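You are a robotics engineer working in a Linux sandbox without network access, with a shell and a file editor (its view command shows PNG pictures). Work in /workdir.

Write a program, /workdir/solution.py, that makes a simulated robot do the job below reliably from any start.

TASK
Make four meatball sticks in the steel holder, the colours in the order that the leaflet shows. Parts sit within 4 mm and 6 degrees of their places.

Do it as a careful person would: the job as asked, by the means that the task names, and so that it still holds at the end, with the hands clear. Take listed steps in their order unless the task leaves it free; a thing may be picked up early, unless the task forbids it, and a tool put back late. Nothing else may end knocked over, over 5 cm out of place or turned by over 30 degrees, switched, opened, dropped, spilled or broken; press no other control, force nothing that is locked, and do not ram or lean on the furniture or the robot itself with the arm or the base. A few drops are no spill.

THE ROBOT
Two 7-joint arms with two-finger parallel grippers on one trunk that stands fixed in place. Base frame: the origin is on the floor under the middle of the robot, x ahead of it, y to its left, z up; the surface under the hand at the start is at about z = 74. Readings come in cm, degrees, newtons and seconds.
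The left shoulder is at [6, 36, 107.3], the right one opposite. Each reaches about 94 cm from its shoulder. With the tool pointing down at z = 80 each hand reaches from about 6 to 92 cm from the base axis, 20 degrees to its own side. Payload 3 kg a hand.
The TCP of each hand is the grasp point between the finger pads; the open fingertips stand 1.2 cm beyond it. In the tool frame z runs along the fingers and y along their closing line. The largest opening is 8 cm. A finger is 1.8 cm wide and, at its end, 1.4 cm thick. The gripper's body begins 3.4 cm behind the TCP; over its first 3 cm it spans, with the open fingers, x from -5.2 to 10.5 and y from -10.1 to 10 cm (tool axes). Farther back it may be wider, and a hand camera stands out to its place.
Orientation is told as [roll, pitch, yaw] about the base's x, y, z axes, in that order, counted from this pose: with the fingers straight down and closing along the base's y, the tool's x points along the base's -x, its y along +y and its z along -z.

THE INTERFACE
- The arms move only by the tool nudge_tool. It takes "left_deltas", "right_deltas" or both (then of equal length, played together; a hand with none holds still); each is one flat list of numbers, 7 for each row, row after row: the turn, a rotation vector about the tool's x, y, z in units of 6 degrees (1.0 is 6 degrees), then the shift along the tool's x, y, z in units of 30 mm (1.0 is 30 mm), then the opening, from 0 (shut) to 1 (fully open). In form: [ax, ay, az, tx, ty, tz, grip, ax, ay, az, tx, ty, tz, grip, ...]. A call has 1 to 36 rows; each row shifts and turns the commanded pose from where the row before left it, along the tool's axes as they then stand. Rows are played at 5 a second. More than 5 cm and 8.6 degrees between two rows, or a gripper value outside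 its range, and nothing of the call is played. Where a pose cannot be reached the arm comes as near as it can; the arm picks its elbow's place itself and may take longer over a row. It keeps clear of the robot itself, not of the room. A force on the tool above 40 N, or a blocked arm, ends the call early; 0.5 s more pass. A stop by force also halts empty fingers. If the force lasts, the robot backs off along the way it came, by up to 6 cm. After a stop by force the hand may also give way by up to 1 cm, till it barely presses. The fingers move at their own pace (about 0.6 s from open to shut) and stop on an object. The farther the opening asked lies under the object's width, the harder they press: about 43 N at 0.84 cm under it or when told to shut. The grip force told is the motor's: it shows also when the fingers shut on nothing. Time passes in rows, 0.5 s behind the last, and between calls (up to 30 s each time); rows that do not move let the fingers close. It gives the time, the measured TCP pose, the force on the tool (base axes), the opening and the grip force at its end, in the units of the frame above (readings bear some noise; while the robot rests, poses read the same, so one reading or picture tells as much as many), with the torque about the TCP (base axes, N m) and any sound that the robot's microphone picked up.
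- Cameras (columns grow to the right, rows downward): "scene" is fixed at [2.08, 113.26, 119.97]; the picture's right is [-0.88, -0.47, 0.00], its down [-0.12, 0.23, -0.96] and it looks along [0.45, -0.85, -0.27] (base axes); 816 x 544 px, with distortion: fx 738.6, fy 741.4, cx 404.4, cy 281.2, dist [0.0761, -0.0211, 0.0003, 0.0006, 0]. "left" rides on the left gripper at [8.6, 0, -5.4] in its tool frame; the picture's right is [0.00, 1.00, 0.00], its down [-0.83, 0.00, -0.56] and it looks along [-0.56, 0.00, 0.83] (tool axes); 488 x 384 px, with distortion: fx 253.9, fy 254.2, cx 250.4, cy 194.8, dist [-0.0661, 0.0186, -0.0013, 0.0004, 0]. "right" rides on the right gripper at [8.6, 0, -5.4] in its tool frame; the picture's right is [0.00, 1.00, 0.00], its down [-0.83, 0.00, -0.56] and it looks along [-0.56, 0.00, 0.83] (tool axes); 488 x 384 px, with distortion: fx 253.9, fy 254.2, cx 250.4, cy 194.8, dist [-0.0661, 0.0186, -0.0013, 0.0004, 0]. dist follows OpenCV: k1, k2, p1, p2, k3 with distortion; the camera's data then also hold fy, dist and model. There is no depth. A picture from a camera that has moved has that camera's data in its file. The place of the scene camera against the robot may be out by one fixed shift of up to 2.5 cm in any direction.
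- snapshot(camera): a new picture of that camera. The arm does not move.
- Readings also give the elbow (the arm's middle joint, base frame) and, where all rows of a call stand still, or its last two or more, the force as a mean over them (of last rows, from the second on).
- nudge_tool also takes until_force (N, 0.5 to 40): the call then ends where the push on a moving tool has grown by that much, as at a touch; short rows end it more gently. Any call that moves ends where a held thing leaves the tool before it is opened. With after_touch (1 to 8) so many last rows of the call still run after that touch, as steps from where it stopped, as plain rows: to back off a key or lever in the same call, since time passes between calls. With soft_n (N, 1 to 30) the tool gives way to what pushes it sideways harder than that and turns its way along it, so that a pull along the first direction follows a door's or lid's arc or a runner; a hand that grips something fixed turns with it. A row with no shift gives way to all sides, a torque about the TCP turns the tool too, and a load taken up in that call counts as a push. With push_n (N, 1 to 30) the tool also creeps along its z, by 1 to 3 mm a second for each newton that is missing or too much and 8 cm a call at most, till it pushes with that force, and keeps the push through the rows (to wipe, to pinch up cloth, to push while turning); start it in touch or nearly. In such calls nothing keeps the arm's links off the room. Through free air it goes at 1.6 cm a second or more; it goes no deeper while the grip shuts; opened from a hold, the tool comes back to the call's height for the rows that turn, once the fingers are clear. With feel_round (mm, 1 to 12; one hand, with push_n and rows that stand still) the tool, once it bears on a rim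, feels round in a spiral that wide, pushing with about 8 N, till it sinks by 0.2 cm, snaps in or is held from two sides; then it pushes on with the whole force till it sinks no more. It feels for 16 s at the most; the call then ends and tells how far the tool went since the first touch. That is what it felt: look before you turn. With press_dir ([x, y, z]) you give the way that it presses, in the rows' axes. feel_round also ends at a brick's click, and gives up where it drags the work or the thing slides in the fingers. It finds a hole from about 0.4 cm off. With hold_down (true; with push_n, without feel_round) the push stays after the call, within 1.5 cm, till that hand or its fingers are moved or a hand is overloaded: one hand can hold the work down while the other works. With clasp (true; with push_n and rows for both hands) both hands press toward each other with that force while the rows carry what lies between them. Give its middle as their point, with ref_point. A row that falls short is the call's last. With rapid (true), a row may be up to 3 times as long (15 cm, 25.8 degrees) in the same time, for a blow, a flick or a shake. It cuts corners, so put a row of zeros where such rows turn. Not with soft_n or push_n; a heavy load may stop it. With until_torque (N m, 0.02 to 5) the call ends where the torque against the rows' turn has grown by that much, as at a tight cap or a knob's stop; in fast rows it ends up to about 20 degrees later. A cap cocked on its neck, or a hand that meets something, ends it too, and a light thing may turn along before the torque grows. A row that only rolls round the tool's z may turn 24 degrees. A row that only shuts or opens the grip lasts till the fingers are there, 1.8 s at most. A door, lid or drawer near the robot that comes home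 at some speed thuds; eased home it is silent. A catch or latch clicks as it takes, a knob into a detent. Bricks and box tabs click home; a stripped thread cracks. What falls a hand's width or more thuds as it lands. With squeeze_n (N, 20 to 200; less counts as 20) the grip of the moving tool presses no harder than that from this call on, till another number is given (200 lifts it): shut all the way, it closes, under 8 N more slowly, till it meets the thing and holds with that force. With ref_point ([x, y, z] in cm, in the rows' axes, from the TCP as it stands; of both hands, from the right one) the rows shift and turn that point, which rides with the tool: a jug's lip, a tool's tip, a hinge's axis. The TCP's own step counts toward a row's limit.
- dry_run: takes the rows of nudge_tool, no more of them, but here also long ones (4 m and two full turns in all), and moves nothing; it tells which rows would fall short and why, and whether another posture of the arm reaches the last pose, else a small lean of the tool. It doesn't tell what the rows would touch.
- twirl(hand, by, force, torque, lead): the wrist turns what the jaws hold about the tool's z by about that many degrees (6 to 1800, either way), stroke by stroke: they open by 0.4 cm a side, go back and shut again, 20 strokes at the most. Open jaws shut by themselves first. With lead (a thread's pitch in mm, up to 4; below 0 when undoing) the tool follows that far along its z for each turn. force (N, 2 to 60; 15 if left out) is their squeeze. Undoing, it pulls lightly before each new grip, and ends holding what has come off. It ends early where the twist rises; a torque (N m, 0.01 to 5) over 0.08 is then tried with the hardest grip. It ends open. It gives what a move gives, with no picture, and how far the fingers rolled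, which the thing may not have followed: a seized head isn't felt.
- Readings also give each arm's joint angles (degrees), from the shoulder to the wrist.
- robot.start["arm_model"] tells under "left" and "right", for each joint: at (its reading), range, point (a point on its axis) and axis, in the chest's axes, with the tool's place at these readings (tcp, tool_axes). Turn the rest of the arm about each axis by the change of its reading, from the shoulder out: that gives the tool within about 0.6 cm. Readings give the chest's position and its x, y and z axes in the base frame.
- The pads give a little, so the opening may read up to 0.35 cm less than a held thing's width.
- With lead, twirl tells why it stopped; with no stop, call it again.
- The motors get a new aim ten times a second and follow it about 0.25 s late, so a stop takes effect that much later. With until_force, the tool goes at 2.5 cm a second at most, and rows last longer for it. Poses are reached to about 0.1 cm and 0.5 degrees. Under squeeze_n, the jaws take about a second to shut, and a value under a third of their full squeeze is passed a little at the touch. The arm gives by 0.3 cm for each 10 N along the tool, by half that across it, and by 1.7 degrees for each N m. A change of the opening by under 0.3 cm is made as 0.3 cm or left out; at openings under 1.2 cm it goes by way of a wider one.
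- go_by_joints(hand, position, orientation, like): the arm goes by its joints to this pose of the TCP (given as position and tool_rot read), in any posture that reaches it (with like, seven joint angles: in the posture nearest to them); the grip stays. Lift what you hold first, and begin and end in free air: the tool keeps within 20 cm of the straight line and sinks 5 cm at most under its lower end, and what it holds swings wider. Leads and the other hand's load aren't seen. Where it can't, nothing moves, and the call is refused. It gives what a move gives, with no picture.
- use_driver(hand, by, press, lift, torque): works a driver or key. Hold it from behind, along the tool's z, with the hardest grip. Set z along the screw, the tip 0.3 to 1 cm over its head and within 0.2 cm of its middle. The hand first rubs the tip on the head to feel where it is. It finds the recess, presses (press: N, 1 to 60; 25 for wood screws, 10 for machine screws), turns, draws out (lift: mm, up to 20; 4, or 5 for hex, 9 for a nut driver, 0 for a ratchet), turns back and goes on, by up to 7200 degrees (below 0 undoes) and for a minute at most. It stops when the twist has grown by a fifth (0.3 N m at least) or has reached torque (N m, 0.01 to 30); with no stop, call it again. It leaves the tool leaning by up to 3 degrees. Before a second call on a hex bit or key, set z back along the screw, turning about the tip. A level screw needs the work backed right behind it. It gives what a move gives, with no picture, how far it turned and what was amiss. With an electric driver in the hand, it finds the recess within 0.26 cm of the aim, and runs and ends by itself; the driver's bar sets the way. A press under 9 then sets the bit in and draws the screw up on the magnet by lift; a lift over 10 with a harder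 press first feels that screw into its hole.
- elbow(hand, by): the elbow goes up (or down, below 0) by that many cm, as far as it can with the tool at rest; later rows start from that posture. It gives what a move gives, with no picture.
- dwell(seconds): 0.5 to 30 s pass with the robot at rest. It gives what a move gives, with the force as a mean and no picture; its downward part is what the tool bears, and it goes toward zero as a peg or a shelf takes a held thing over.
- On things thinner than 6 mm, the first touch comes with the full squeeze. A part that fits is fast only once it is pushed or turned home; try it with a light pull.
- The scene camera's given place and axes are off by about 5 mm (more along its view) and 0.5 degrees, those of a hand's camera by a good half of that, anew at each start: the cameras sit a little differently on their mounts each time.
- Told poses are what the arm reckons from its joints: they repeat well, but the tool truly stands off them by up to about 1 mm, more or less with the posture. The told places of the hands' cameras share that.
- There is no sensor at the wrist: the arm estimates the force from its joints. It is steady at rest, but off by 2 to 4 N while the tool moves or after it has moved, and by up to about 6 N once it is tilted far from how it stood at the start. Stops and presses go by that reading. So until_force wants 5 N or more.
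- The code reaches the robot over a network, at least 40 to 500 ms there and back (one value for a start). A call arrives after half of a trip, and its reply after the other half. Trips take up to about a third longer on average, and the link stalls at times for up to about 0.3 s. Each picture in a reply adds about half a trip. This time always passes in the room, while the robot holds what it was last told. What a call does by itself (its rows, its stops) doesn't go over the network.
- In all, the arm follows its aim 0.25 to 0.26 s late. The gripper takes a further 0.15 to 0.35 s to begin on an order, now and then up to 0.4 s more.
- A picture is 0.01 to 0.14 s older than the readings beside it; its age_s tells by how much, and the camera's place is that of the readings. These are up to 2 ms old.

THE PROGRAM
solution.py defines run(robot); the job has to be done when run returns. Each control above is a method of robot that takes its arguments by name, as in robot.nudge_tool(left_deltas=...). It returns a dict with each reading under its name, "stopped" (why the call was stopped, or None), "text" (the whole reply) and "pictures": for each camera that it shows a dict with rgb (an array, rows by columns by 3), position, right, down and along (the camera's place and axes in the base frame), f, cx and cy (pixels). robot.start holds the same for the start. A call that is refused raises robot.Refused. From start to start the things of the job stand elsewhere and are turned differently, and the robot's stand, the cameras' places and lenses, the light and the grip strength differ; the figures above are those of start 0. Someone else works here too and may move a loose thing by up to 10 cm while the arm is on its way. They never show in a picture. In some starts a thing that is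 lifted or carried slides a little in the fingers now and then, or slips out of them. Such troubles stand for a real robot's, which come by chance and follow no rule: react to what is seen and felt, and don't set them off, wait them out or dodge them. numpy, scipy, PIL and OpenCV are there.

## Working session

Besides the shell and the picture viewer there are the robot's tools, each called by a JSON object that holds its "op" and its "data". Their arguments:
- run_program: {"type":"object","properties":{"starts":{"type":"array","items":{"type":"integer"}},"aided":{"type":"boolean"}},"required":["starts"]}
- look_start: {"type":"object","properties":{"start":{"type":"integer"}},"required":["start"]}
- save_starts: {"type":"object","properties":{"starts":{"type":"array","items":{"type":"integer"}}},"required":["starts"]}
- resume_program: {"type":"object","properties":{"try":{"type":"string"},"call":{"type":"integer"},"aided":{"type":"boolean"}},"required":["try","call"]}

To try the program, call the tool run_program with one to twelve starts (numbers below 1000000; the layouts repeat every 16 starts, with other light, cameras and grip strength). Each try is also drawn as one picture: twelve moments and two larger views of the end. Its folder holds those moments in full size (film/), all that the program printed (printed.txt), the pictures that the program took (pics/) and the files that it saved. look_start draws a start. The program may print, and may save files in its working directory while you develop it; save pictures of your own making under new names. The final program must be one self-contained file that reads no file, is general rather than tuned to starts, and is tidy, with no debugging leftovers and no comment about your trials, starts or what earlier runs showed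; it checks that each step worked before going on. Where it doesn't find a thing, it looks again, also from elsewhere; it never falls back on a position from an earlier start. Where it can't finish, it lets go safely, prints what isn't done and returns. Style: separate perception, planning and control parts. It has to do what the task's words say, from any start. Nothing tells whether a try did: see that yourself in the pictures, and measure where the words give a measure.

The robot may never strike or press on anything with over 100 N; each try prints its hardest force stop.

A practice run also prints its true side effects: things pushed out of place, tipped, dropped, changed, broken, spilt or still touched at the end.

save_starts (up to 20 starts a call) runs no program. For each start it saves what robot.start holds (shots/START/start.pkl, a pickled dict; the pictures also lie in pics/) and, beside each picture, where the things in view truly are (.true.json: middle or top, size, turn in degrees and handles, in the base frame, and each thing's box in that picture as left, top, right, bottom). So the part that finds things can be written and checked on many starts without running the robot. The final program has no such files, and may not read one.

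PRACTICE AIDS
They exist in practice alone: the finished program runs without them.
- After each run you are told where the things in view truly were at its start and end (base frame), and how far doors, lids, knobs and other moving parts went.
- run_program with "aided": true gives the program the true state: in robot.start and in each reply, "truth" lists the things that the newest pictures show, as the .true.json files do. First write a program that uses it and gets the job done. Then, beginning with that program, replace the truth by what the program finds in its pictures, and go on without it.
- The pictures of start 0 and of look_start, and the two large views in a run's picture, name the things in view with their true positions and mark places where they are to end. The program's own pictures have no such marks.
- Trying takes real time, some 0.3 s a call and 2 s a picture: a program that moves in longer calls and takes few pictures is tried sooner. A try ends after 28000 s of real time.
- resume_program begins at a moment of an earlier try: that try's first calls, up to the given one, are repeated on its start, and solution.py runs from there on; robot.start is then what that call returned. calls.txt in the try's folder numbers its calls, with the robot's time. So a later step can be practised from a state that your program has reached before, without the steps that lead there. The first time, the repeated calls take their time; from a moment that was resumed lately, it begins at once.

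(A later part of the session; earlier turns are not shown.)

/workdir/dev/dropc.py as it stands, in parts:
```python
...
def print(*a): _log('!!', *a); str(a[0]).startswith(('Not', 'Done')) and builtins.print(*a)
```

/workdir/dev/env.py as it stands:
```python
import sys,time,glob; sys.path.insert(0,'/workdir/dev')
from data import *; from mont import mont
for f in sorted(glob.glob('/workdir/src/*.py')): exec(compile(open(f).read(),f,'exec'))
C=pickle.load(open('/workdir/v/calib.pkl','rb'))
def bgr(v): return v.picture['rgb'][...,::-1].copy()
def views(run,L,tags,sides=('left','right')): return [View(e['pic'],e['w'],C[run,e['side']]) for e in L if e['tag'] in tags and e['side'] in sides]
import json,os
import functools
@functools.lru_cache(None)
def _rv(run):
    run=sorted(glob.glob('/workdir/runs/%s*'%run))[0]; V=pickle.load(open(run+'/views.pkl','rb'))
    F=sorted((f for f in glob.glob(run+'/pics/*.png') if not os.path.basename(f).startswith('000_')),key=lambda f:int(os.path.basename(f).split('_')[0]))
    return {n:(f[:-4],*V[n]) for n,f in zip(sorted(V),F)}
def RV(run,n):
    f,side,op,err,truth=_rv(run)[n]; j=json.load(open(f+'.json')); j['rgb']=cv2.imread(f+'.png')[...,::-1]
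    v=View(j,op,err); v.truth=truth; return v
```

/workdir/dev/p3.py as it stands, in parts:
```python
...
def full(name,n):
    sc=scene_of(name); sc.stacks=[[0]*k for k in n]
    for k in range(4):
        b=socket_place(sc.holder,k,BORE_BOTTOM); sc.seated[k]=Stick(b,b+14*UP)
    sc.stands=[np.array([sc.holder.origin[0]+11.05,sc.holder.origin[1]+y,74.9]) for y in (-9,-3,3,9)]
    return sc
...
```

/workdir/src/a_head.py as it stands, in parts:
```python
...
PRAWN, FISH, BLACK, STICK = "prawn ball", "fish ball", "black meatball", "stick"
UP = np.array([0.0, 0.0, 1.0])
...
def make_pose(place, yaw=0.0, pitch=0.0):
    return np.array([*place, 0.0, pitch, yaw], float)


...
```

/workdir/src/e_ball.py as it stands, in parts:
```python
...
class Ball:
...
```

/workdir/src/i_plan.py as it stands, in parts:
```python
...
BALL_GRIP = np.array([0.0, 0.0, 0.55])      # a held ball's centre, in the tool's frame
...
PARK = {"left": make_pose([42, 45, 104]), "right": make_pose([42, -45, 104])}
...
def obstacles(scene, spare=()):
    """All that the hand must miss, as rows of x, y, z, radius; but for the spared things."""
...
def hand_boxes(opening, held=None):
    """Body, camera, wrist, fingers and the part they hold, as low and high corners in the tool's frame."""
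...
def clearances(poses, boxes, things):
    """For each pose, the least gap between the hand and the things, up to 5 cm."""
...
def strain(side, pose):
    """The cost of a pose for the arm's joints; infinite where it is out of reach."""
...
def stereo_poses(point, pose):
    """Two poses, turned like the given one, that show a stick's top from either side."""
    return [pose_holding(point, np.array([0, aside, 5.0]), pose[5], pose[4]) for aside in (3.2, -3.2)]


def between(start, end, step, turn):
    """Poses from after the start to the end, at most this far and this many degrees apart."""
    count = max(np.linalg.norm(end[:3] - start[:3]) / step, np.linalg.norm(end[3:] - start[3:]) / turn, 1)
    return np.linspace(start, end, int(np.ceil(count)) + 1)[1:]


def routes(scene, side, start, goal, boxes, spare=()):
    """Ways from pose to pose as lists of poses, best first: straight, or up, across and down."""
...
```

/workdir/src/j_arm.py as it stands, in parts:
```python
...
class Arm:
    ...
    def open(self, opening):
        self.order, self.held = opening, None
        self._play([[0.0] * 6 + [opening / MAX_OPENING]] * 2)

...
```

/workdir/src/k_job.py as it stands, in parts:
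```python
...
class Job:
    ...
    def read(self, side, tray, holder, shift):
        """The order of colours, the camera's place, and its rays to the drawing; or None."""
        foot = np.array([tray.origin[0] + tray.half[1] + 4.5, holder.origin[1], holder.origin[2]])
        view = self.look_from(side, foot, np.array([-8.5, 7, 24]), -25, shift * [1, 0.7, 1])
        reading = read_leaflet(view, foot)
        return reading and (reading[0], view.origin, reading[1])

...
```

```bash
cd /workdir && cat src/f_stick.py src/c_calib.py src/g_leaflet.py; ls runs
```

```text
# ---- sticks --------------------------------------------------------------------------

@dataclass(eq=False)
class Stick:
    foot: np.ndarray
    tip: np.ndarray

    @property
    def axis(self):
        return unit(self.tip - self.foot)

    @property
    def fallen(self):
        return angle_between(self.axis, UP) > 12

    def at(self, distances):
        """Points at these distances from the foot."""
        return self.foot + np.asarray(distances)[..., None] * self.axis


def stick_in_socket(holder, index):
    """How a stick should stand in a socket."""
    return Stick(*(socket_place(holder, index, BORE_BOTTOM + length) for length in (0, STICK_LENGTH)))


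def probes_beside(view, points, axis, offsets):
    """For points on a line, the points at these offsets to its sides as a camera sees it."""
    return points[:, None] + unit(np.cross(axis, points - view.origin))[:, None] * offsets[:, None]


def stick_profiles(view, points, axis, reach):
    """How much warmer than its two sides a stick-wide band is, at offsets beside each point.

    Gives that contrast (zero where hidden) and the probed points, both by point and offset.
    """
    probes = probes_beside(view, points, axis, np.arange(-reach - 0.45, reach + 0.46, 0.05))
    pixels = view.project(probes)
    warmth = ndimage.gaussian_filter1d(sample(view.warmth, pixels), 1.6, axis=1)
    seen = view.sees(pixels)
    contrast = warmth[:, 9:-9] - np.maximum(warmth[:, :-18], warmth[:, 18:])
    return np.maximum(contrast, 0) * (seen[:, 9:-9] & seen[:, :-18] & seen[:, 18:]), probes[:, 9:-9]


def fit_stick(views, stick, span=(3.5, 13.2), foot_doubt=1.0, reaches=(1.2, 0.4)):
    """Fit a stick's line to the pictures, along a span of its length.

    Gives the stick, moved only sideways, and for each picture the share of the span that shows it.
    """
    stations, sideways = np.linspace(*span, 32), np.array(across(stick.axis))

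    def moved(shift):
        foot, tip = np.array([stick.foot, stick.tip]) + shift.reshape(2, 2) @ sideways
        return Stick(foot, foot + STICK_LENGTH * unit(tip - foot))

    shift = np.zeros(4)
    for reach in reaches:
        guess, rays, origins, clear = moved(shift), [], [], []
        for view in views:
            contrast, probes = stick_profiles(view, guess.at(stations), guess.axis, reach)
            middle = ndimage.gaussian_filter1d(contrast, 2.0, axis=1)
            at, _ = crest(middle)
            points = probes[:, 0] + (probes[:, 1] - probes[:, 0]) * at[:, None]
            rays.append(unit(points - view.origin))
            origins.append(view.origin[None])
            clear.append(contrast.max(1) > 0.18)
        rays, origins, clear = np.array(rays), np.array(origins), np.array(clear)

        def misses(shift):
            line = moved(shift)
            return (unit(np.cross(rays, line.axis)) * (line.foot - origins)).sum(2)

        stiffness = 0.05 / np.array([foot_doubt, foot_doubt, 1.0, 1.0])
        shift = least_squares(lambda s: np.r_[misses(s)[clear], s * stiffness], shift,
                              loss="cauchy", f_scale=reach / 8).x
    return moved(shift), ((np.abs(misses(shift)) < 0.08) & clear).mean(1)


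def bamboo_end(view, points, axis, reach=0.1):
    """Where the bamboo ends along points 0.04 cm apart that run out over a stick's end.

    Gives the index of that point, the middle of the bamboo just before it, and how sharply it
    ends (1 at best).
    """
    contrast, probes = stick_profiles(view, points, axis, reach)
    strength = contrast.max(1)
    present = np.clip(strength / (0.7 * np.percentile(strength, 85) + 0.05), 0, 1)
    sums = np.r_[0, np.cumsum(present)]
    drop = (2 * sums[20:-20] - sums[:-40] - sums[40:]) / 20
    end = 20 + drop.argmax()
    at, _ = crest(ndimage.gaussian_filter1d(contrast[end - 20:end].mean(0), 2.0)[None])
    return end, probes[end, 0] + (probes[end, 1] - probes[end, 0]) * at[0], drop.max()


def rise_of(view, stick):
    """How much farther up a stick ends than its fitted line says."""
    stations = np.arange(STICK_LENGTH - 2.5, STICK_LENGTH + 4.5, 0.04)
    return stations[bamboo_end(view, stick.at(stations), stick.axis)[0]] - STICK_LENGTH


def held_stick(view, stick):
    """The stick in the fingers (tool frame) as it shows now, for it may have swung about its grip.

    The camera lies in the plane of that swing. So a swing is told only by the foot of a stick that
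    hangs along the fingers; of one held across them, only the sideways lean is taken.
    """
    length = -stick.foot @ stick.axis
    grip = stick.at(length)
    if abs(stick.axis[2]) < 0.8:
        fitted, shown = fit_stick([view], Stick(*view.from_tool([stick.foot, stick.tip])), span=(0.5, length - 1.2))
        aside = view.to_tool(fitted.foot)[1] if shown[0] > 0.3 else stick.foot[1]
        foot = np.array([stick.foot[0], aside, stick.foot[2]])
    else:
        arm = (stick.foot - grip) * [1, 0, 1]
        swings = Rotation.from_rotvec(np.arange(-0.6, 0.6, 0.04 / length)[:, None] * [0, 1, 0])
        points = view.from_tool(grip + swings.apply(arm))
        end, edge, sharpness = bamboo_end(view, points, view.tool_axes @ arm, reach=0.6)
        if sharpness < 0.5 or not view.sees(view.project(points[end + 15])):
            return stick
        foot = view.to_tool(edge - 0.85 * STICK_RADIUS * unit(points[end] - points[end - 1]))
    return Stick(foot, foot + STICK_LENGTH * unit(grip - foot))


def streaks(view):
    """A map of the pixels that belong to something thin and warmer than its two sides."""
    return (cv2.morphologyEx(view.warmth, cv2.MORPH_TOPHAT, np.ones((13, 13))) > 0.2).astype(np.float32)


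def standing_sticks(views, tray, table_z):
    """The sticks that stand upright on the tray, roughly placed."""
    x, y = np.meshgrid(*(np.arange(-half, half, 0.25) for half in tray.half), indexing="ij")
    ground = tray.outer(np.dstack([x, y, 0 * x]))[..., :2]
    ridges = [streaks(view) for view in views]
    heights, score = table_z + np.arange(6.0, 14.0), np.zeros(x.shape)
    for z in heights:
        points = np.dstack([ground, np.full(x.shape, z)])
        votes = np.array([np.where(view.sees(pixels), sample(ridge, pixels), np.nan) for view, ridge
                          in zip(views, ridges) for pixels in [view.project(points)]])
        agreed = (np.nansum(votes, 0) > 1.5) & (np.nansum(1 - votes, 0) < 0.6)
        score += blur(ndimage.maximum_filter(agreed, 4).astype(np.float32), 1.0) / len(heights)
    feet = [np.r_[ground[i, j], table_z + TRAY_FLOOR] for i, j in peaks(score, 13, 0.4)]
    sticks = []
    for foot in feet:
        stick, shown = fit_stick(views, Stick(foot, foot + STICK_LENGTH * UP))
        fresh = all(np.linalg.norm(stick.at(7) - other.at(7)) > 1.5 for other in sticks)
        if fresh and (shown > 0.5).sum() >= 2 and not stick.fallen:
            sticks.append(stick)
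    return sticks


def streak_ends(view):
    """The rays to the two ends of each long, straight streak in a picture."""
    mask, ends = (streaks(view) * view.free).astype(np.uint8), []
    for _ in range(16):
        lines = cv2.HoughLines(mask, 3, np.pi / 360, 70)
        if lines is None:
            break
        offset, angle = lines[0, 0]
        normal = np.array([np.cos(angle), np.sin(angle)])
        pixels = np.argwhere(mask)[:, ::-1]
        pixels = pixels[np.abs(pixels @ normal - offset) < 5]
        along = pixels @ [-normal[1], normal[0]]
        run = max(np.split(pixels[along.argsort()], np.flatnonzero(np.diff(np.sort(along)) > 22) + 1), key=len)
        mask[run[:, 1], run[:, 0]] = 0
        if len(run) > 50:
            way = np.linalg.svd(run - run.mean(0), full_matrices=False)[2][0]
            along = (run - run.mean(0)) @ way
            ends.append(view.rays(run.mean(0) + np.outer([along.min(), along.max()], way)))
    return ends


def meeting_point(first, first_ray, second, second_ray):
    """Where the rays from two places come nearest to each other, and how far apart they are there."""
    a, b = np.linalg.lstsq(np.c_[first_ray, -second_ray], second - first, rcond=None)[0]
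    one, other = first + a * first_ray, second + b * second_ray
    return (one + other) / 2, np.linalg.norm(one - other)


def fallen_sticks(views, table_z):
    """The sticks that lie or lean, roughly placed and either way round; the surest come first."""
    found = []
    for (one, ends), (other, other_ends) in itertools.combinations([(v, streak_ends(v)) for v in views], 2):
        for rays, other_rays, way in itertools.product(ends, other_ends, (1, -1)):
            (foot, miss), (tip, tip_miss) = (meeting_point(one.origin, a, other.origin, b)
                                             for a, b in zip(rays, other_rays[::way]))
            fault = max(miss, tip_miss, abs(np.linalg.norm(tip - foot) - STICK_LENGTH) / 2)
            if fault < 0.7 and -1 < min(foot[2], tip[2]) - table_z < SOCKET_TOP + 1:
                stick = Stick(foot, foot + STICK_LENGTH * unit(tip - foot))
                stick, shown = fit_stick(views, stick, span=(0.8, 13.2))
                if stick.fallen and angle_between(stick.axis, -UP) > 12 and (shown > 0.6).sum() >= 2:
                    found.append((shown[shown > 0.6].sum() - fault, stick))
    return [stick for _, stick in sorted(found, key=lambda entry: -entry[0])]


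def end_shape(view, stick):
    """How ill a stick's tip end fits a square end and a point, and how far out each would put it."""
    stations, window = np.arange(-3.4, 2.0, 0.05), np.arange(-2.0, 0.6, 0.05)
    probes = probes_beside(view, stick.at(STICK_LENGTH + stations), stick.axis, np.linspace(-0.5, 0.5, 21))
    yellow = sample(view.rgb[..., 0] - view.rgb[..., 2], view.project(probes))
    amount = yellow[:, 3:-3].mean(1) - (yellow[:, :3].mean(1) + yellow[:, -3:].mean(1)) / 2
    shapes = np.array([np.ones(len(window)), np.minimum(0.4 - 0.6 * window / POINT_LENGTH, 1)]) * (window < 0)
    pieces = np.lib.stride_tricks.sliding_window_view(amount + 1e-6, len(window))
    likeness = unit(ndimage.gaussian_filter1d(shapes, 1.5)) @ unit(pieces).T
    return 1.002 - likeness.max(1), stations[likeness.argmax(1)] - window[0]


def measure_fallen(views, stick):
    """A fallen stick fitted to close pictures, or None; and whether it is sure which end is the point."""
    stick, shown = fit_stick(views, stick, span=(1.0, 13.0))
    if shown.min() < 0.5 or not stick.fallen:
        return None, False
    ways = [stick, Stick(stick.tip, stick.foot)]
    misfit, beyond = np.moveaxis([[end_shape(view, way) for view in views] for way in ways], 2, 0)
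    pointed = np.log(misfit[..., 0] / misfit[..., 1]).sum(1)
    end, *best = np.unravel_index(misfit.argmin(), misfit.shape)
    ends = ways[end].at(beyond[(end, *best)] + np.array([0, STICK_LENGTH]))
    return Stick(*ends if pointed.argmax() == end else ends[::-1]), np.ptp(pointed) > 2.0

# ---- a hand camera's mount, from the finger pads ---------------------------------------

def pad_edges(opening):
    """Points on the edges of the two black pads, and their outward normals (tool frame)."""
    front, end, back, top, waist = 0.875, 0.96, 0.93, -0.54, 0.83
    edges = [((front, 0.15, end), (front, back - 0.15, end), (0, 0, 1)),
             ((front, back, end - 0.2), (front, back, top + 0.15), (0, 1, 0)),
             ((-front, 0.15, top), (-front, waist - 0.15, top), (-1, 0, 0)),
             ((0.5, waist, top), (-0.6, waist, top), (0, 1, 0))]
    points = np.array([np.linspace(a, b, 8) for a, b, _ in edges]) + [0, opening / 2, 0]
    normals = np.array([[normal] for *_, normal in edges], float)
    mirror = [1, -1, 1]
    return np.r_[points, points * mirror], np.r_[normals, normals * mirror]


def calibrate_mount(views):
    """The mount error that lays the pads' model over the pads in pictures of one hand's camera.

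    Gives the error and how far the edges then still miss, in cm.
    """
    steps = np.arange(-0.9, 0.91, 0.075)
    shifts = np.array(list(itertools.product(steps, repeat=3)))
    contrast = np.zeros(len(shifts))
    for view in views:
        view.remount(np.zeros(6))
        image = blur(np.log(view.rgb.mean(2) + 5), 1.2)
        points, normals = pad_edges(view.opening)
        for way in (-1, 1):
            probe = (points + 0.12 * way * normals)[:, ::3].reshape(-1, 3)
            contrast += way * sample(image, view.project(view.from_tool(probe - shifts[:, None]))).sum(1)
    error = np.r_[shifts[contrast.argmax()], 0, 0, 0]

    for reach in (0.2, 0.12):
        offsets, seen = np.linspace(-reach, reach, 21), []
        for view in views:
            view.remount(error)
            points, normals = pad_edges(view.opening)
            probe = points[:, :, None] + normals[:, :, None] * offsets[:, None]
            profiles = sample(blur(view.rgb.mean(2), 0.8), view.project(view.from_tool(probe)))
            at, _ = crest(np.gradient(profiles.mean(1), axis=1))
            edge = points + normals * np.interp(at, range(len(offsets)), offsets)[:, None, None]
            ends = view.project(view.from_tool(edge[:, [0, -1]]))
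            normal = unit(ends[:, 1] - ends[:, 0])[:, ::-1] * [1, -1]
            seen.append((view, points.mean(1), ends.mean(1), normal))

        def misses(error):
            gaps = []
            for view, points, pixels, normal in seen:
                view.remount(error)
                gaps.append(((view.project(view.from_tool(points)) - pixels) * normal).sum(1))
            return np.concatenate(gaps)

        error = least_squares(lambda e: np.r_[misses(e), e[3:] * [6, 6, 1]], error,
                              loss="cauchy", f_scale=0.5).x
    return error, np.median(np.abs(misses(error))) * np.linalg.norm(CAMERA_PLACE) / views[0].matrix[0, 0]



# ---- leaflet -------------------------------------------------------------------------

def even_row(score):
    """The best four peaks of a map that stand side by side at even gaps, from left to right; or None."""
    rows = []
    for row in itertools.combinations(sorted(map(tuple, peaks(score, 25, 0.55)[:16]), key=lambda p: p[1]), STICKS):
        gaps = np.diff(row, axis=0)
        if np.abs(gaps - gaps.mean(0)).max() < 5 and np.abs(gaps[:, 0]).max() < 10 and 26 < gaps[:, 1].mean() < 42:
            rows.append(np.array(row))
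    return max(rows, key=lambda row: score[tuple(row.T)].sum(), default=None)


def read_leaflet(view, foot):
    """The colours of each stick, from the red end and from the bottom up, and the rays to the sticks.

    The picture is laid flat on a leaning plane through the foot point, and the drawing of the
    finished job is found as four stacks of three balls in an even row. Gives None if it is unclear.
    """
    aside, upward = np.meshgrid(np.arange(-24, 24, 0.1), np.arange(-6, 24, 0.1))
    slope = heading(0) * np.sin(LEAFLET_LEAN) + UP * np.cos(LEAFLET_LEAN)
    plane = foot + aside[..., None] * heading(-90) + upward[..., None] * slope
    pixels = view.project(plane)
    seen = view.sees(pixels).astype(np.float32)
    light, warmth, redness = (sample(m, pixels) for m in (view.lightness, view.warmth, view.redness))
    shade = blur(ndimage.grey_closing(light, 51), 6) - light
    paper = (shade < 0.12) * seen
    warmth, redness = (m - blur(m * paper, 25) / (blur(paper, 25) + 1e-6) for m in (warmth, redness))
    kinds = {PRAWN: warmth > 0.45, BLACK: (shade > 0.6) & (warmth < 0.3),
             FISH: (warmth > 0.05) & (warmth < 0.4) & (shade < 0.6)}
    shares = np.array([blur(mask * seen, 2.5) for mask in kinds.values()])
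    ball, margin = shares.max(0), blur(paper, 2.5)

    steps = np.array([(rise, slant) for rise in range(10, 18) for slant in (-1, 0, 1)])
    stacks = np.array([ball + np.roll(ball, step, (0, 1)) + np.roll(ball, -step, (0, 1)) for step in steps])
    score = stacks.max(0) / LAYERS * np.minimum(np.roll(margin, 15, 1), np.roll(margin, -15, 1))
    middles = even_row(blur(score, 1.5))
    if middles is None:
        return None

    order = []
    for middle in middles:
        step = steps[stacks[:, middle[0], middle[1]].argmax()]
        sites = [shares[(slice(None), *(middle + k * step))] for k in (-1, 0, 1)]
        if min(site.max() for site in sites) < 0.55:
            return None
        order.append([list(kinds)[site.argmax()] for site in sites])
    red = (redness > 0.25) & (redness > 0.75 * warmth)
    marks = [red[max(i - 45, 0):i - 18, max(j + way * 18 - 16, 0):j + way * 18 + 16].sum()
             for way, (i, j) in ((-1, middles[0]), (1, middles[-1]))]
    if max(marks) < 8 + 3 * min(marks):
        return None
    return order if marks[0] > marks[1] else order[::-1], unit(plane[tuple(middles.T)] - view.origin)


def locate_leaflet(sightings, table_z):
    """The frame of the leaflet's lower edge, from (origin, rays to the drawn sticks) of two views."""
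    (first, first_rays), (second, second_rays) = sightings
    points = np.array([meeting_point(first, a, second, b)[0] for a, b in zip(first_rays, second_rays)])
    feet = points - (points[:, 2:] - table_z) * [np.tan(LEAFLET_LEAN), 0, 1]
    leftward = unit(np.polyfit(range(STICKS), feet, 1)[0] * -1)
    return Frame(feet.mean(0) - 1.9 * leftward, bearing(leftward), np.array([LEAFLET_HALF, 0]))
002_start14
003_start0
004_start0
005_start1
005_start9
006_start10
006_start14
006_start15
006_start29
006_start5
006_start6
007_start0
008_start0
009_start0
009_start1
009_start2
009_start3
010_start3
010_start7
011_start11
011_start12
011_start2
011_start3
012_start10
012_start4
012_start5
012_start6
012_start8
012_start9
013_start13
013_start7
014_start11
014_start12
```

```bash
cd /workdir && R=$(ls -d runs/014_start11*); n=$(grep -n "look V230" $R/out.txt | cut -d: -f1); sed -n "$((n-22)),$((n+30))p" $R/out.txt | cut -c1-330
```

```text
bash: 281
2592
2594
2596: arithmetic syntax error in expression (error token is "2592
2594
2596")
```

```bash
cd /workdir && R=$(ls -d runs/014_start11*); sed -n "255,320p" $R/out.txt | cut -c1-400; sed -n 228,242p $R/calls.txt | cut -c1-300
```

```text
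        look V215 [ 65.56 -15.19  95.44] [('stick', [65.9, -11.6, 83.3], 2), ('stick', [65.9, -18.1, 83.3], 3), ('prawn', [64.1, -16.0, 77.5], 0), ('prawn', [65.6, -15.1, 94.8], 0)]
        #216 r 3  [65.54, -21.5, 95.34] [-0.1, -0.1, -0.2] w 2.63 [0.2, 0.0, -0.7] 
        look V217 [ 65.51 -21.58  95.39] [('stick', [65.9, -18.1, 83.3], 3), ('stick', [65.5, -24.8, 83.3], 1), ('black', [65.6, -24.8, 80.5], 0), ('prawn', [65.5, -21.5, 94.8], 0)]
    = measure_stick  -> (S[ 65.53 -18.41  76.33]>[ 66.18 -18.12  90.31], V217)
      = hole_axis (V217, [ 65.44 -21.58  94.77]) -> [0.11 0.02 0.99]
    = held_ball (V217, prawn@[0.07 0.   0.62][-0.01 -0.   -1.  ]) -> prawn@[0.07 0.   0.62][-0.01 -0.   -1.  ]
      #218 r 2  [66.27, -18.14, 93.55] [-0.2, 0.0, 0.2] w 2.63 [0.0, -1.0, -1.7] 
      #219 r 16 F [65.69, -18.34, 87.41] [-0.2, 0.1, -0.3] w 2.63 [-0.2, 0.4, 0.8] 
      #220 r 2  [65.68, -18.35, 87.4] [-0.2, 0.1, -0.3] w 4.03 [0.0, 0.5, 0.8] 
      #221 r 3  [65.64, -18.37, 93.93] [-0.2, 0.1, -0.3] w 4.03 [1.1, 0.1, -1.5] 
  > stack_reaches (2, 0) t=284
      #223 r 3  [58.61, -18.32, 94.0] [0.2, -10.1, 0.0] w 4.03 [0.6, -0.2, -0.7] 
      look V224 [ 58.59 -18.38  94.04] []
    = ball_shown_at (V224, [ 65.58 -18.36  80.53]) -> True
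  = stack_reaches  -> True
> add_ball (1) t=285
  = plan_ball  -> Plan(13 fish @[ 71.87 -11.72  76.1 ] right pick [ 71.96 -11.72  76.65   0.   -10.   180.  ] place [-10.   0.])
  > examine (Plan(13 fish @[ 71.87 -11.72  76.1 ] right pick [ 71.96 -11.72  76.65   0.   -10.   180.  ] place [-10.   0.])) t=285
      #226 r 28  [71.93, -11.71, 83.58] [-0.2, -10.2, -179.8] w 4.64 [0.6, 0.3, -1.3] 
      look V227 [ 71.89 -11.81  83.62] []
!! a fish ball is not where it was
> let_go () t=293
> add_ball (1) t=293
  = plan_ball  -> Plan(18 fish @[ 71.03 -16.89  76.1 ] right pick [ 71.22 -16.89  76.64   0.   -20.   180.  ] place [-20.   0.])
  > examine (Plan(18 fish @[ 71.03 -16.89  76.1 ] right pick [ 71.22 -16.89  76.64   0.   -20.   180.  ] place [-20.   0.])) t=293
      #229 r 2  [71.18, -16.97, 83.69] [0.0, -19.7, 179.9] w 4.64 [1.2, 1.2, -0.6] 
      look V230 [ 71.15 -17.06  83.72] [('fish', [71.0, -16.8, 76.1], 0)]
    = hole_axis (V230, [ 70.99 -16.91  76.1 ]) -> [-0.03  0.03  1.  ]
  > take_ball  t=296
      #231 r 1  [71.16, -16.95, 83.65] [0.4, -20.2, 179.8] w 4.64 [1.3, 0.0, -0.7] 
    > grasp ([ 71.18 -16.91  76.64   0.   -20.   180.  ], 2.80) t=298
        #232 r 16 F [71.24, -16.84, 76.65] [-0.1, -20.1, -180.0] w 4.64 [0.0, 0.6, -0.3] 
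        #233 r 1  [71.23, -16.84, 76.64] [-0.1, -20.1, -180.0] w 2.63 [0.1, 0.2, -0.5] 
      #234 r 3  [71.2, -16.89, 83.61] [-0.1, -20.2, -180.0] w 2.63 [0.4, 0.1, 0.0] 
  > thread_ball (1, [ 65.67 -11.8   90.3    0.   -20.     0.  ]) t=305
    > measure_stick  t=305
        #235 r 17  [42.02, -45.1, 109.89] [-0.2, -20.1, -180.0] w 2.63 [0.8, 0.0, -0.4] 
        #238 r 13  [64.05, -15.18, 94.9] [0.1, -19.7, -0.2] w 2.63 [0.0, -0.8, -0.6] 
        look V239 [ 64.04 -15.29  94.95] [('stick', [66.3, -13.2, 83.3], 3), ('prawn', [64.3, -17.8, 77.5], 0), ('fish', [64.2, -15.2, 94.4], 2)]
        #240 r 3  [63.89, -8.74, 95.09] [0.1, -20.1, -0.3] w 2.63 [-0.5, 0.3, 0.7] 
        look V241 [63.89 -8.8  95.12] [('stick', [66.7, -6.7, 83.3], 3), ('fish', [64.1, -8.7, 94.6], 2)]
    = measure_stick  -> (None, V241)
    > measure_stick  t=319
        #243 r 1  [63.95, -8.56, 95.07] [0.2, -20.1, -0.3] w 2.63 [-0.8, -0.3, 0.2] 
        look V244 [63.93 -8.66 95.1 ] [('stick', [66.7, -6.7, 83.3], 3), ('fish', [64.1, -8.6, 94.5], 2)]
        #245 r 3  [63.87, -15.16, 95.06] [0.0, -19.8, 0.2] w 2.63 [1.9, 0.4, 0.4] 
        look V246 [ 63.86 -15.26  95.09] [('stick', [66.3, -13.2, 83.3], 3), ('prawn', [64.3, -17.8, 77.5], 0), ('fish', [64.1, -15.2, 94.5], 2)]
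    = measure_stick  -> (None, V246)
    > measure_stick  t=322
        #248 r 2  [64.79, -15.37, 95.01] [-0.3, -19.9, 15.3] w 2.63 [0.1, 0.1, 0.1] 
        look V249 [ 64.8  -15.47  95.06] [('stick', [66.3, -13.2, 83.3], 3), ('stick', [66.0, -20.1, 83.3], 3), ('prawn', [64.3, -17.8, 77.5], 0), ('prawn', [65.9, -20.0, 80.5], 0), ('fish', [65.0, -15.3, 94.5], 2)]
        #250 r 3  [63.16, -9.19, 94.99] [0.0, -20.2, 15.0] w 2.63 [0.8, 0.3, -0.6] 
        look V251 [63.1  -9.23 95.04] [('stick', [66.7, -6.7, 83.3], 3), ('fish', [63.3, -9.1, 94.5], 2)]
    = measure_stick  -> (None, V251)
    > measure_stick  t=326
        #253 r 4  [64.76, -8.31, 95.05] [-0.1, -19.8, -15.1] w 2.63 [0.2, -0.2, -1.0] 
        look V254 [64.74 -8.37 95.09] [('stick', [66.7, -6.7, 83.3], 3), ('fish', [64.9, -8.3, 94.6], 2)]
        #255 r 3  [63.12, -14.52, 95.01] [0.0, -20.0, -15.0] w 2.63 [-0.4, -0.3, 0.4] 
        look V256 [ 63.12 -14.58  95.08] [('stick', [66.3, -13.2, 83.3], 3), ('prawn', [64.3, -17.8, 77.5], 0), ('fish', [63.3, -14.5, 94.5], 2)]
    = measure_stick  -> (None, V256)
!! a fish ball did not go onto its stick
> let_go () t=330
  > set_ball_down () t=330
    = plan_set_down  -> [ 44.51   0.    75.84   0.   -20.     0.  ]
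      #258 r 9  [44.57, 0.06, 82.84] [0.0, -20.3, 0.0] w 2.63 [0.3, 0.2, -0.4] 
      #259 r 2  [44.45, -0.03, 77.32] [0.1, -19.9, -0.1] w 2.63 [0.4, 0.1, 0.2] 
228 294.8 s dry_run
229 295.9 s nudge_tool
230 296.1 s snapshot
231 297.6 s nudge_tool
232 301.5 s nudge_tool
233 303.4 s nudge_tool
234 304.8 s nudge_tool
235 309.0 s nudge_tool
236 313.9 s go_by_joints
237 314.2 s dry_run
238 317.6 s nudge_tool
239 317.9 s snapshot
240 319.3 s nudge_tool
241 319.5 s snapshot
242 319.9 s dry_run
```

```bash
cd /workdir && cat dev/b9.py | head -40; cat dev/p3.py; cat dev/ed.py
```

```text
# spot_balls on recorded runs: false positives / misses, with the plate allowed
exec(open('/workdir/dev/env.py').read())
import re
np.set_printoptions(suppress=True,precision=2,linewidth=200)
def scene_of(name):
    t=open(glob.glob('/workdir/runs/%s*'%name)[0]+'/out.txt').read()
    F=lambda m:Frame(np.array([float(x) for x in m[0].split(',')]),float(m[1].replace('np.float64(','').replace(')','')),np.array([float(x) for x in m[2].split(',')]))
    pat=r'%s  -> Frame\(origin=array\(\[([^\]]*)\]\), yaw=([^,]*), half=array\(\[([^\]]*)\]'
    h=F(re.findall(pat%'fit_holder',t)[0]); lf=F(re.findall(pat%'locate_leaflet',t)[0])
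    return Scene(Frame(np.r_[h.origin[:2]+[3.55,0],74.9],90,np.array([33,12.5])),h,lf)
if __name__=='__main__':
  for name in sys.argv[1:]:
    sc=scene_of(name); fp=tp=pl=0
    for n in _rv(name):
        v=RV(name,n)
        if not v.truth or v.opening<2.9: continue
        T=[t for t in v.truth if 'ball' in t['name']]
        sc.stacks=[[0]*max([0]+[1+round((t['centre'][2]-80.5)/2.45) for t in T if 79<t['centre'][2]<87 and np.linalg.norm((t['centre']-socket_place(sc.holder,k,0))[:2])<1]) for k in range(4)]
        sc.balls=[]
        for b in sc.note_balls(v):
            d=min([np.linalg.norm(b.centre-t['centre']) for t in T],default=99)
            on=sc.holder.outside(b.centre)<0
            if d>1.5: fp+=1; (on or b.distance<30) and print(name,n,'FP',b.colour,b.centre,round(b.trust,2),round(b.distance),'PLATE'*int(on),round(d,1))
            else: tp+=1; pl+=on
    print(name,'tp',tp,'on plate',pl,'fp',fp,flush=True)
exec(open('/workdir/dev/b9.py').read().rsplit('if __name__',1)[0])
def full(name,n):
    sc=scene_of(name); sc.stacks=[[0]*k for k in n]
    for k in range(4):
        b=socket_place(sc.holder,k,BORE_BOTTOM); sc.seated[k]=Stick(b,b+14*UP)
    sc.stands=[np.array([sc.holder.origin[0]+11.05,sc.holder.origin[1]+y,74.9]) for y in (-9,-3,3,9)]
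    return sc
if __name__=='__main__':
  for name,n in (("012_start10",(1,1,0,0)),("012_start10",(3,3,2,2)),("012_start5",(3,3,2,2)),("012_start6",(3,3,2,2))):
    sc=full(name,n); o=sc.holder.origin; print(n,o)
    for dx in (-6,-4.5,-2.5,-1.5,0,1.5,2.5,4.5,6,8):
        row=[]
        for dy in (0,1.5,3.25,6.5,9.75,12.2):
            p=o+[dx,dy,0]; p[2]=sc.ground(p)+1.2
            if min(np.linalg.norm((p-socket_place(sc.holder,k,0))[:2]) for k in range(4))<2.35: row.append('   -   '.ljust(20)); continue
            b=Ball(p,FISH); sc.balls=[b]
            r=[(c,pose,s) for s in SHOULDER for c,pose in ranked_poses(sc,s,p,BALL_GRIP,YAWS,(0,-10,-20,10,20,30,40,50,60,70),BALL_OPENING,[b])]
            r=min(r,key=lambda e:e[0],default=None)
            row.append(('none' if r is None else '%3.0f %s p%d y%d'%(r[0],r[2][0],r[1][4],r[1][5])).ljust(20))
        print('%5.1f'%dx,*row)
def sub(p,a,b,new):
    p='/workdir/src/'+p; s=open(p).read(); i=s.index(a); j=s.index(b,i) if b else len(s); open(p,'w').write(s[:i]+new+s[j:])
def rep(p,a,b):
    p='/workdir/src/'+p; s=open(p).read(); assert s.count(a)==1,(p,a,s.count(a)); open(p,'w').write(s.replace(a,b))
def app(p,t): open('/workdir/src/'+p,'a').write(t)
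```

```bash
cd /workdir && cat > dev/r1.py <<'E'
exec(open('/workdir/dev/p3.py').read().rsplit('if __name__',1)[0])
sc=full('014_start11',(0,0,1,1)); print(sc.holder, sc.leaflet, sc.back)
start=np.array([71.2,-16.89,83.61,0,-20,180.]); held=Ball(BALL_GRIP,FISH)
boxes=hand_boxes(2.63,held)
goal=stereo_poses(np.array([65.67,-11.8,90.3]),make_pose([0,0,0],0,-20))[1]
for g in (goal,np.r_[PARK['right'][:3]+6*UP,start[3:]]):
    R=routes(sc,'right',start,g,boxes); print('goal',g,len(R))
    for way in R[:3]:
        poses=np.concatenate([between(a,b,.5,3) for a,b in zip([start]+way,way)]); gaps=clearances(poses,boxes,obstacles(sc)); print(np.array(way),gaps.min(),poses[gaps.argmin()])
for z in (83.6,88,92,95,100,106): print(z,strain('right',np.r_[start[:2],z,start[3:]]), clearances([np.r_[start[:2],z,start[3:]]],boxes,obstacles(sc)))
E
python dev/r1.py
```

```text
Frame(origin=array([ 65.59, -15.11,  74.03]), yaw=89.88127979746488, half=array([13.,  3.])) Frame(origin=array([ 85.56, -13.1 ,  74.  ]), yaw=86.05736660809954, half=array([21.,  0.])) 84.14
goal [ 63.96  -8.6   95.     0.   -20.     0.  ] 0
goal [ 42. -45. 110.   0. -20. 180.] 2
[[ 42. -45. 110.   0. -20. 180.]] -0.7493179907212961 [ 65.18 -22.69  89.05   0.   -20.   180.  ]
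[[ 42. -45. 110.   0. -20. 180.]] -0.7493179907212961 [ 65.18 -22.69  89.05   0.   -20.   180.  ]
83.6 8.533964607468835 [1.82]
88 8.567796719234014 [-0.61]
92 8.814898186951911 [-1.08]
95 9.284187942100004 [-0.05]
100 11.148367620859169 [1.66]
106 16.657729942581568 [1.97]
```

```bash
cd /workdir && R=$(ls -d runs/014_start12*); grep -n "DRY\|posture" $R/out.txt | cut -c1-420 | head -20; sed -n "1020,1050p" $R/out.txt | cut -c1-260; echo; grep -c DRY runs/01[2-4]*/out.txt;  grep -c go_by runs/0[01]*/calls.txt
```

```text
682:      #544 DRY left hand would fall short: row 6, 7, 8, 9, 10 (row 6: the arm is stretched; short by 0.2 cm and 4.0 degrees; another posture of the arm reaches the last pose)
1036:      #887 DRY left hand would fall short: row 2, 3, 4, 5, 6, 7, 8, 9 (row 2: the arm would meet the other arm; short by 1.8 cm and 13.0 degrees; another posture of the arm reaches the last pose)
1037:      #888 DRY left hand would fall short: row 3, 4, 5, 6, 7, 8, 9, 10, 11 (row 3: the arm would meet the other arm; short by 1.4 cm and 10.0 degrees; another posture of the arm reaches the last pose)
1039:!! the left arm cannot change its posture
      #878 l 3  [57.47, -12.32, 77.95] [0.2, 60.0, 180.0] w 0.0 [-3.0, -4.3, 2.6] 
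      #879 l 3  [57.43, -12.32, 84.95] [-0.1, 59.9, -179.7] w 0.0 [-2.3, -3.5, 2.2] 
> add_ball (3) t=1259
  = plan_ball  -> Plan(69 fish @[ 58.23 -21.78  77.48] left pick [  57.77  -21.9    77.96    0.     60.   -165.  ] place None)
  > examine (Plan(69 fish @[ 58.23 -21.78  77.48] left pick [  57.77  -21.9    77.96    0.     60.   -165.  ] place None)) t=1259
      #881 l 12  [57.74, -21.97, 84.91] [-0.5, 60.3, -165.2] w 4.62 [-2.8, -2.6, 5.6] 
      look V882 [ 57.78 -21.93  84.89] [('stick', [60.6, -19.8, 83.3], 0), ('black', [60.6, -19.8, 80.5], 0), ('prawn', [60.6, -19.7, 83.0], 0), ('fish', [58.4, -21.6, 77.5], 0)]
    = hole_axis (V882, [ 58.31 -21.57  77.48]) -> [0.04 0.1  0.99]
  > take_ball  t=1263
      #883 l 1  [57.84, -21.67, 85.03] [0.5, 59.9, -164.9] w 4.62 [-1.6, -1.9, 4.0] 
    > grasp ([  57.85  -21.69   77.96    0.     60.   -165.  ], 2.80) t=1265
        #884 l 16 F [57.83, -21.7, 78.02] [0.3, 59.9, -164.3] w 4.62 [-2.0, -2.8, 5.2] 
        #885 l 1  [57.85, -21.69, 78.03] [0.3, 59.9, -164.3] w 2.6 [-2.1, -2.9, 5.2] 
      #886 l 3  [57.86, -21.67, 84.98] [0.1, 60.0, -164.6] w 2.6 [-2.4, -3.3, 2.6] 
  > set_ball_down () t=1272
    = plan_set_down  -> [40.05  0.3  76.13  0.   55.   45.  ]
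      #887 DRY left hand would fall short: row 2, 3, 4, 5, 6, 7, 8, 9 (row 2: the arm would meet the other arm; short by 1.8 cm and 13.0 degrees; another posture of the arm reaches the last pose)
      #888 DRY left hand would fall short: row 3, 4, 5, 6, 7, 8, 9, 10, 11 (row 3: the arm would meet the other arm; short by 1.4 cm and 10.0 degrees; another posture of the arm reaches the last pose)
      #889 l 25  [42.01, 44.97, 110.02] [0.3, 60.1, -164.5] w 2.6 [-2.1, -3.0, 3.7] 
!! the left arm cannot change its posture
> let_go () t=1279
  > set_ball_down () t=1279
    = plan_set_down  -> [40.05  0.3  76.13  0.   55.   45.  ]
      #891 l 27  [40.03, 0.35, 82.96] [0.7, 54.8, 45.8] w 2.6 [0.5, 1.2, -2.5] 
      #892 l 2  [40.03, 0.32, 77.69] [-0.5, 55.1, 44.4] w 2.6 [-0.5, 0.1, -1.6] 
      #893 l 6 F [40.09, 0.36, 76.01] [0.4, 55.0, 45.2] w 2.6 [1.7, 0.6, -1.0] 
      #894 l 2  [40.09, 0.36, 76.01] [0.5, 54.9, 45.2] w 4.6 [1.2, 0.8, -0.9] 
      #895 l 3  [40.04, 0.41, 83.05] [0.6, 54.9, 45.3] w 4.6 [1.7, 0.0, -4.4] 
> add_ball (3) t=1292
  = plan_ball  -> Plan(4 fish @[39.78  0.06 75.18] right pick [39.78  0.06 75.73  0.    0.    0.  ] place [0. 0.])
  > examine (Plan(4 fish @[39.78  0.06 75.18] right pick [39.78  0.06 75.73  0.    0.    0.  ] place [0. 0.])) t=1292

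runs/012_start10/out.txt:0
runs/012_start4/out.txt:0
runs/012_start5/out.txt:0
runs/012_start6/out.txt:0
runs/012_start8/out.txt:0
runs/012_start9/out.txt:0
runs/013_start13/out.txt:0
runs/013_start7/out.txt:0
runs/014_start11/out.txt:12
runs/014_start12/out.txt:3
runs/003_start0/calls.txt:0
runs/004_start0/calls.txt:0
runs/005_start1/calls.txt:0
runs/005_start9/calls.txt:0
runs/006_start10/calls.txt:0
runs/006_start14/calls.txt:0
runs/006_start15/calls.txt:0
runs/006_start29/calls.txt:0
runs/006_start5/calls.txt:0
runs/006_start6/calls.txt:0
runs/007_start0/calls.txt:0
runs/008_start0/calls.txt:0
runs/009_start0/calls.txt:0
runs/009_start1/calls.txt:0
runs/009_start2/calls.txt:0
runs/009_start3/calls.txt:0
runs/010_start3/calls.txt:0
runs/010_start7/calls.txt:0
runs/011_start11/calls.txt:0
runs/011_start12/calls.txt:0
runs/011_start2/calls.txt:0
runs/011_start3/calls.txt:0
runs/012_start10/calls.txt:0
runs/012_start4/calls.txt:0
runs/012_start5/calls.txt:0
runs/012_start6/calls.txt:0
runs/012_start8/calls.txt:0
runs/012_start9/calls.txt:0
runs/013_start13/calls.txt:0
runs/013_start7/calls.txt:0
runs/014_start11/calls.txt:4
runs/014_start12/calls.txt:1
```

```bash
cd /workdir && R=$(ls -d runs/014_start11*); sed -n "806,822p;898,912p" $R/out.txt | cut -c1-300; grep -h "not where it was" runs/0*/out.txt | sort | uniq -c; grep -c "not where it was" runs/0*/out.txt
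```

```text
        #618 l 3  [64.86, -8.3, 95.24] [0.1, 0.0, -15.4] w 2.45 [-0.8, 1.3, 0.1] 
        look V619 [64.85 -8.35 95.25] [('stick', [66.7, -6.7, 83.3], 3), ('black', [64.8, -8.3, 94.8], 179)]
    = measure_stick  -> (None, V619)
!! a black meatball did not go onto its stick
> let_go () t=726
  > set_ball_down () t=726
    = plan_set_down  -> [ 44.69 -14.    75.84   0.     0.     0.  ]
      #621 l 9  [44.73, -14.08, 82.88] [0.1, 0.0, 0.1] w 2.45 [0.3, 0.9, 0.3] 
      #622 l 2  [44.63, -14.02, 77.34] [0.0, 0.0, 0.1] w 2.45 [0.7, -0.4, 0.0] 
      #623 l 6 F [44.67, -14.0, 76.18] [0.0, 0.0, 0.0] w 2.45 [-2.4, -0.9, -1.2] stopped in row 6 (left hand): the force on the tool changed by as much as was asked; the commanded pose now li
      #624 l 2  [44.67, -14.0, 76.18] [0.0, 0.0, 0.0] w 4.57 [-2.4, -0.9, -1.1] 
      #625 l 3  [44.65, -13.96, 83.18] [0.0, 0.0, 0.0] w 4.57 [0.9, -1.3, 0.4] 
> add_ball (0) t=735
  = plan_ball  -> Plan(0 black@[ 44.73 -14.    75.2 ] left pick [ 44.73 -14.    75.75   0.     0.     0.  ] place [0. 0.])
  > examine (Plan(0 black@[ 44.73 -14.    75.2 ] left pick [ 44.73 -14.    75.75   0.     0.     0.  ] place [0. 0.])) t=735
      #627 l 1  [44.7, -14.07, 82.78] [0.0, 0.0, 0.0] w 4.57 [-1.2, -0.4, 1.1] 
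      look V628 [ 44.72 -14.06  82.75] [('black', [44.7, -13.8, 75.2], 180)]
        #684 l 3  [64.89, -8.36, 95.27] [0.3, -0.1, -15.2] w 2.48 [-1.8, 1.4, 0.2] 
        look V685 [64.86 -8.4  95.21] [('stick', [66.7, -6.7, 83.3], 3), ('black', [64.8, -8.4, 94.7], 178)]
    = measure_stick  -> (None, V685)
!! a black meatball did not go onto its stick
> let_go () t=794
  > set_ball_down () t=794
    = plan_set_down  -> [ 44.8  -14.    75.93   0.     0.     0.  ]
      #687 l 9  [44.76, -13.96, 83.02] [-0.4, -0.2, -0.4] w 2.48 [-0.5, 1.8, 0.5] 
      #688 l 2  [44.8, -14.02, 77.43] [-0.1, 0.1, 0.1] w 2.48 [-0.7, -1.8, 0.7] 
      #689 l 6 F [44.8, -14.02, 75.83] [0.0, 0.1, 0.1] w 2.48 [-1.3, -2.3, 1.5] stopped in row 6 (left hand): the force on the tool changed by as much as was asked; the commanded pose now li
      #690 l 2  [44.8, -14.03, 75.83] [0.0, 0.2, 0.1] w 4.57 [-1.4, -2.5, 1.3] 
      #691 l 3  [44.75, -14.02, 82.82] [0.0, 0.1, 0.1] w 4.57 [-0.4, -1.7, -0.9] 
> add_ball (2) t=804
  = plan_ball  -> Plan(5 black@[ 62.8  -36.28  76.1 ] right pick [ 62.8  -36.28  76.65   0.     0.    30.  ] place [0. 0.])
  > examine (Plan(5 black@[ 62.8  -36.28  76.1 ] right pick [ 62.8  -36.28  76.65   0.     0.    30.  ] place [0. 0.])) t=804
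      1 !! a black meatball is not where it was
      4 !! a fallen stick is not where it was
      2 !! a fish ball is not where it was
      3 !! a prawn ball is not where it was
runs/006_start10/out.txt:0
runs/006_start14/out.txt:0
runs/006_start15/out.txt:0
runs/006_start29/out.txt:0
runs/006_start5/out.txt:0
runs/006_start6/out.txt:0
runs/007_start0/out.txt:0
runs/008_start0/out.txt:0
runs/009_start0/out.txt:0
runs/009_start1/out.txt:0
runs/009_start2/out.txt:0
runs/009_start3/out.txt:0
runs/010_start3/out.txt:0
runs/010_start7/out.txt:0
runs/011_start11/out.txt:0
runs/011_start12/out.txt:0
runs/011_start2/out.txt:0
runs/011_start3/out.txt:0
runs/012_start10/out.txt:0
runs/012_start4/out.txt:1
runs/012_start5/out.txt:1
runs/012_start6/out.txt:0
runs/012_start8/out.txt:0
runs/012_start9/out.txt:0
runs/013_start13/out.txt:1
runs/013_start7/out.txt:0
runs/014_start11/out.txt:6
runs/014_start12/out.txt:1
```

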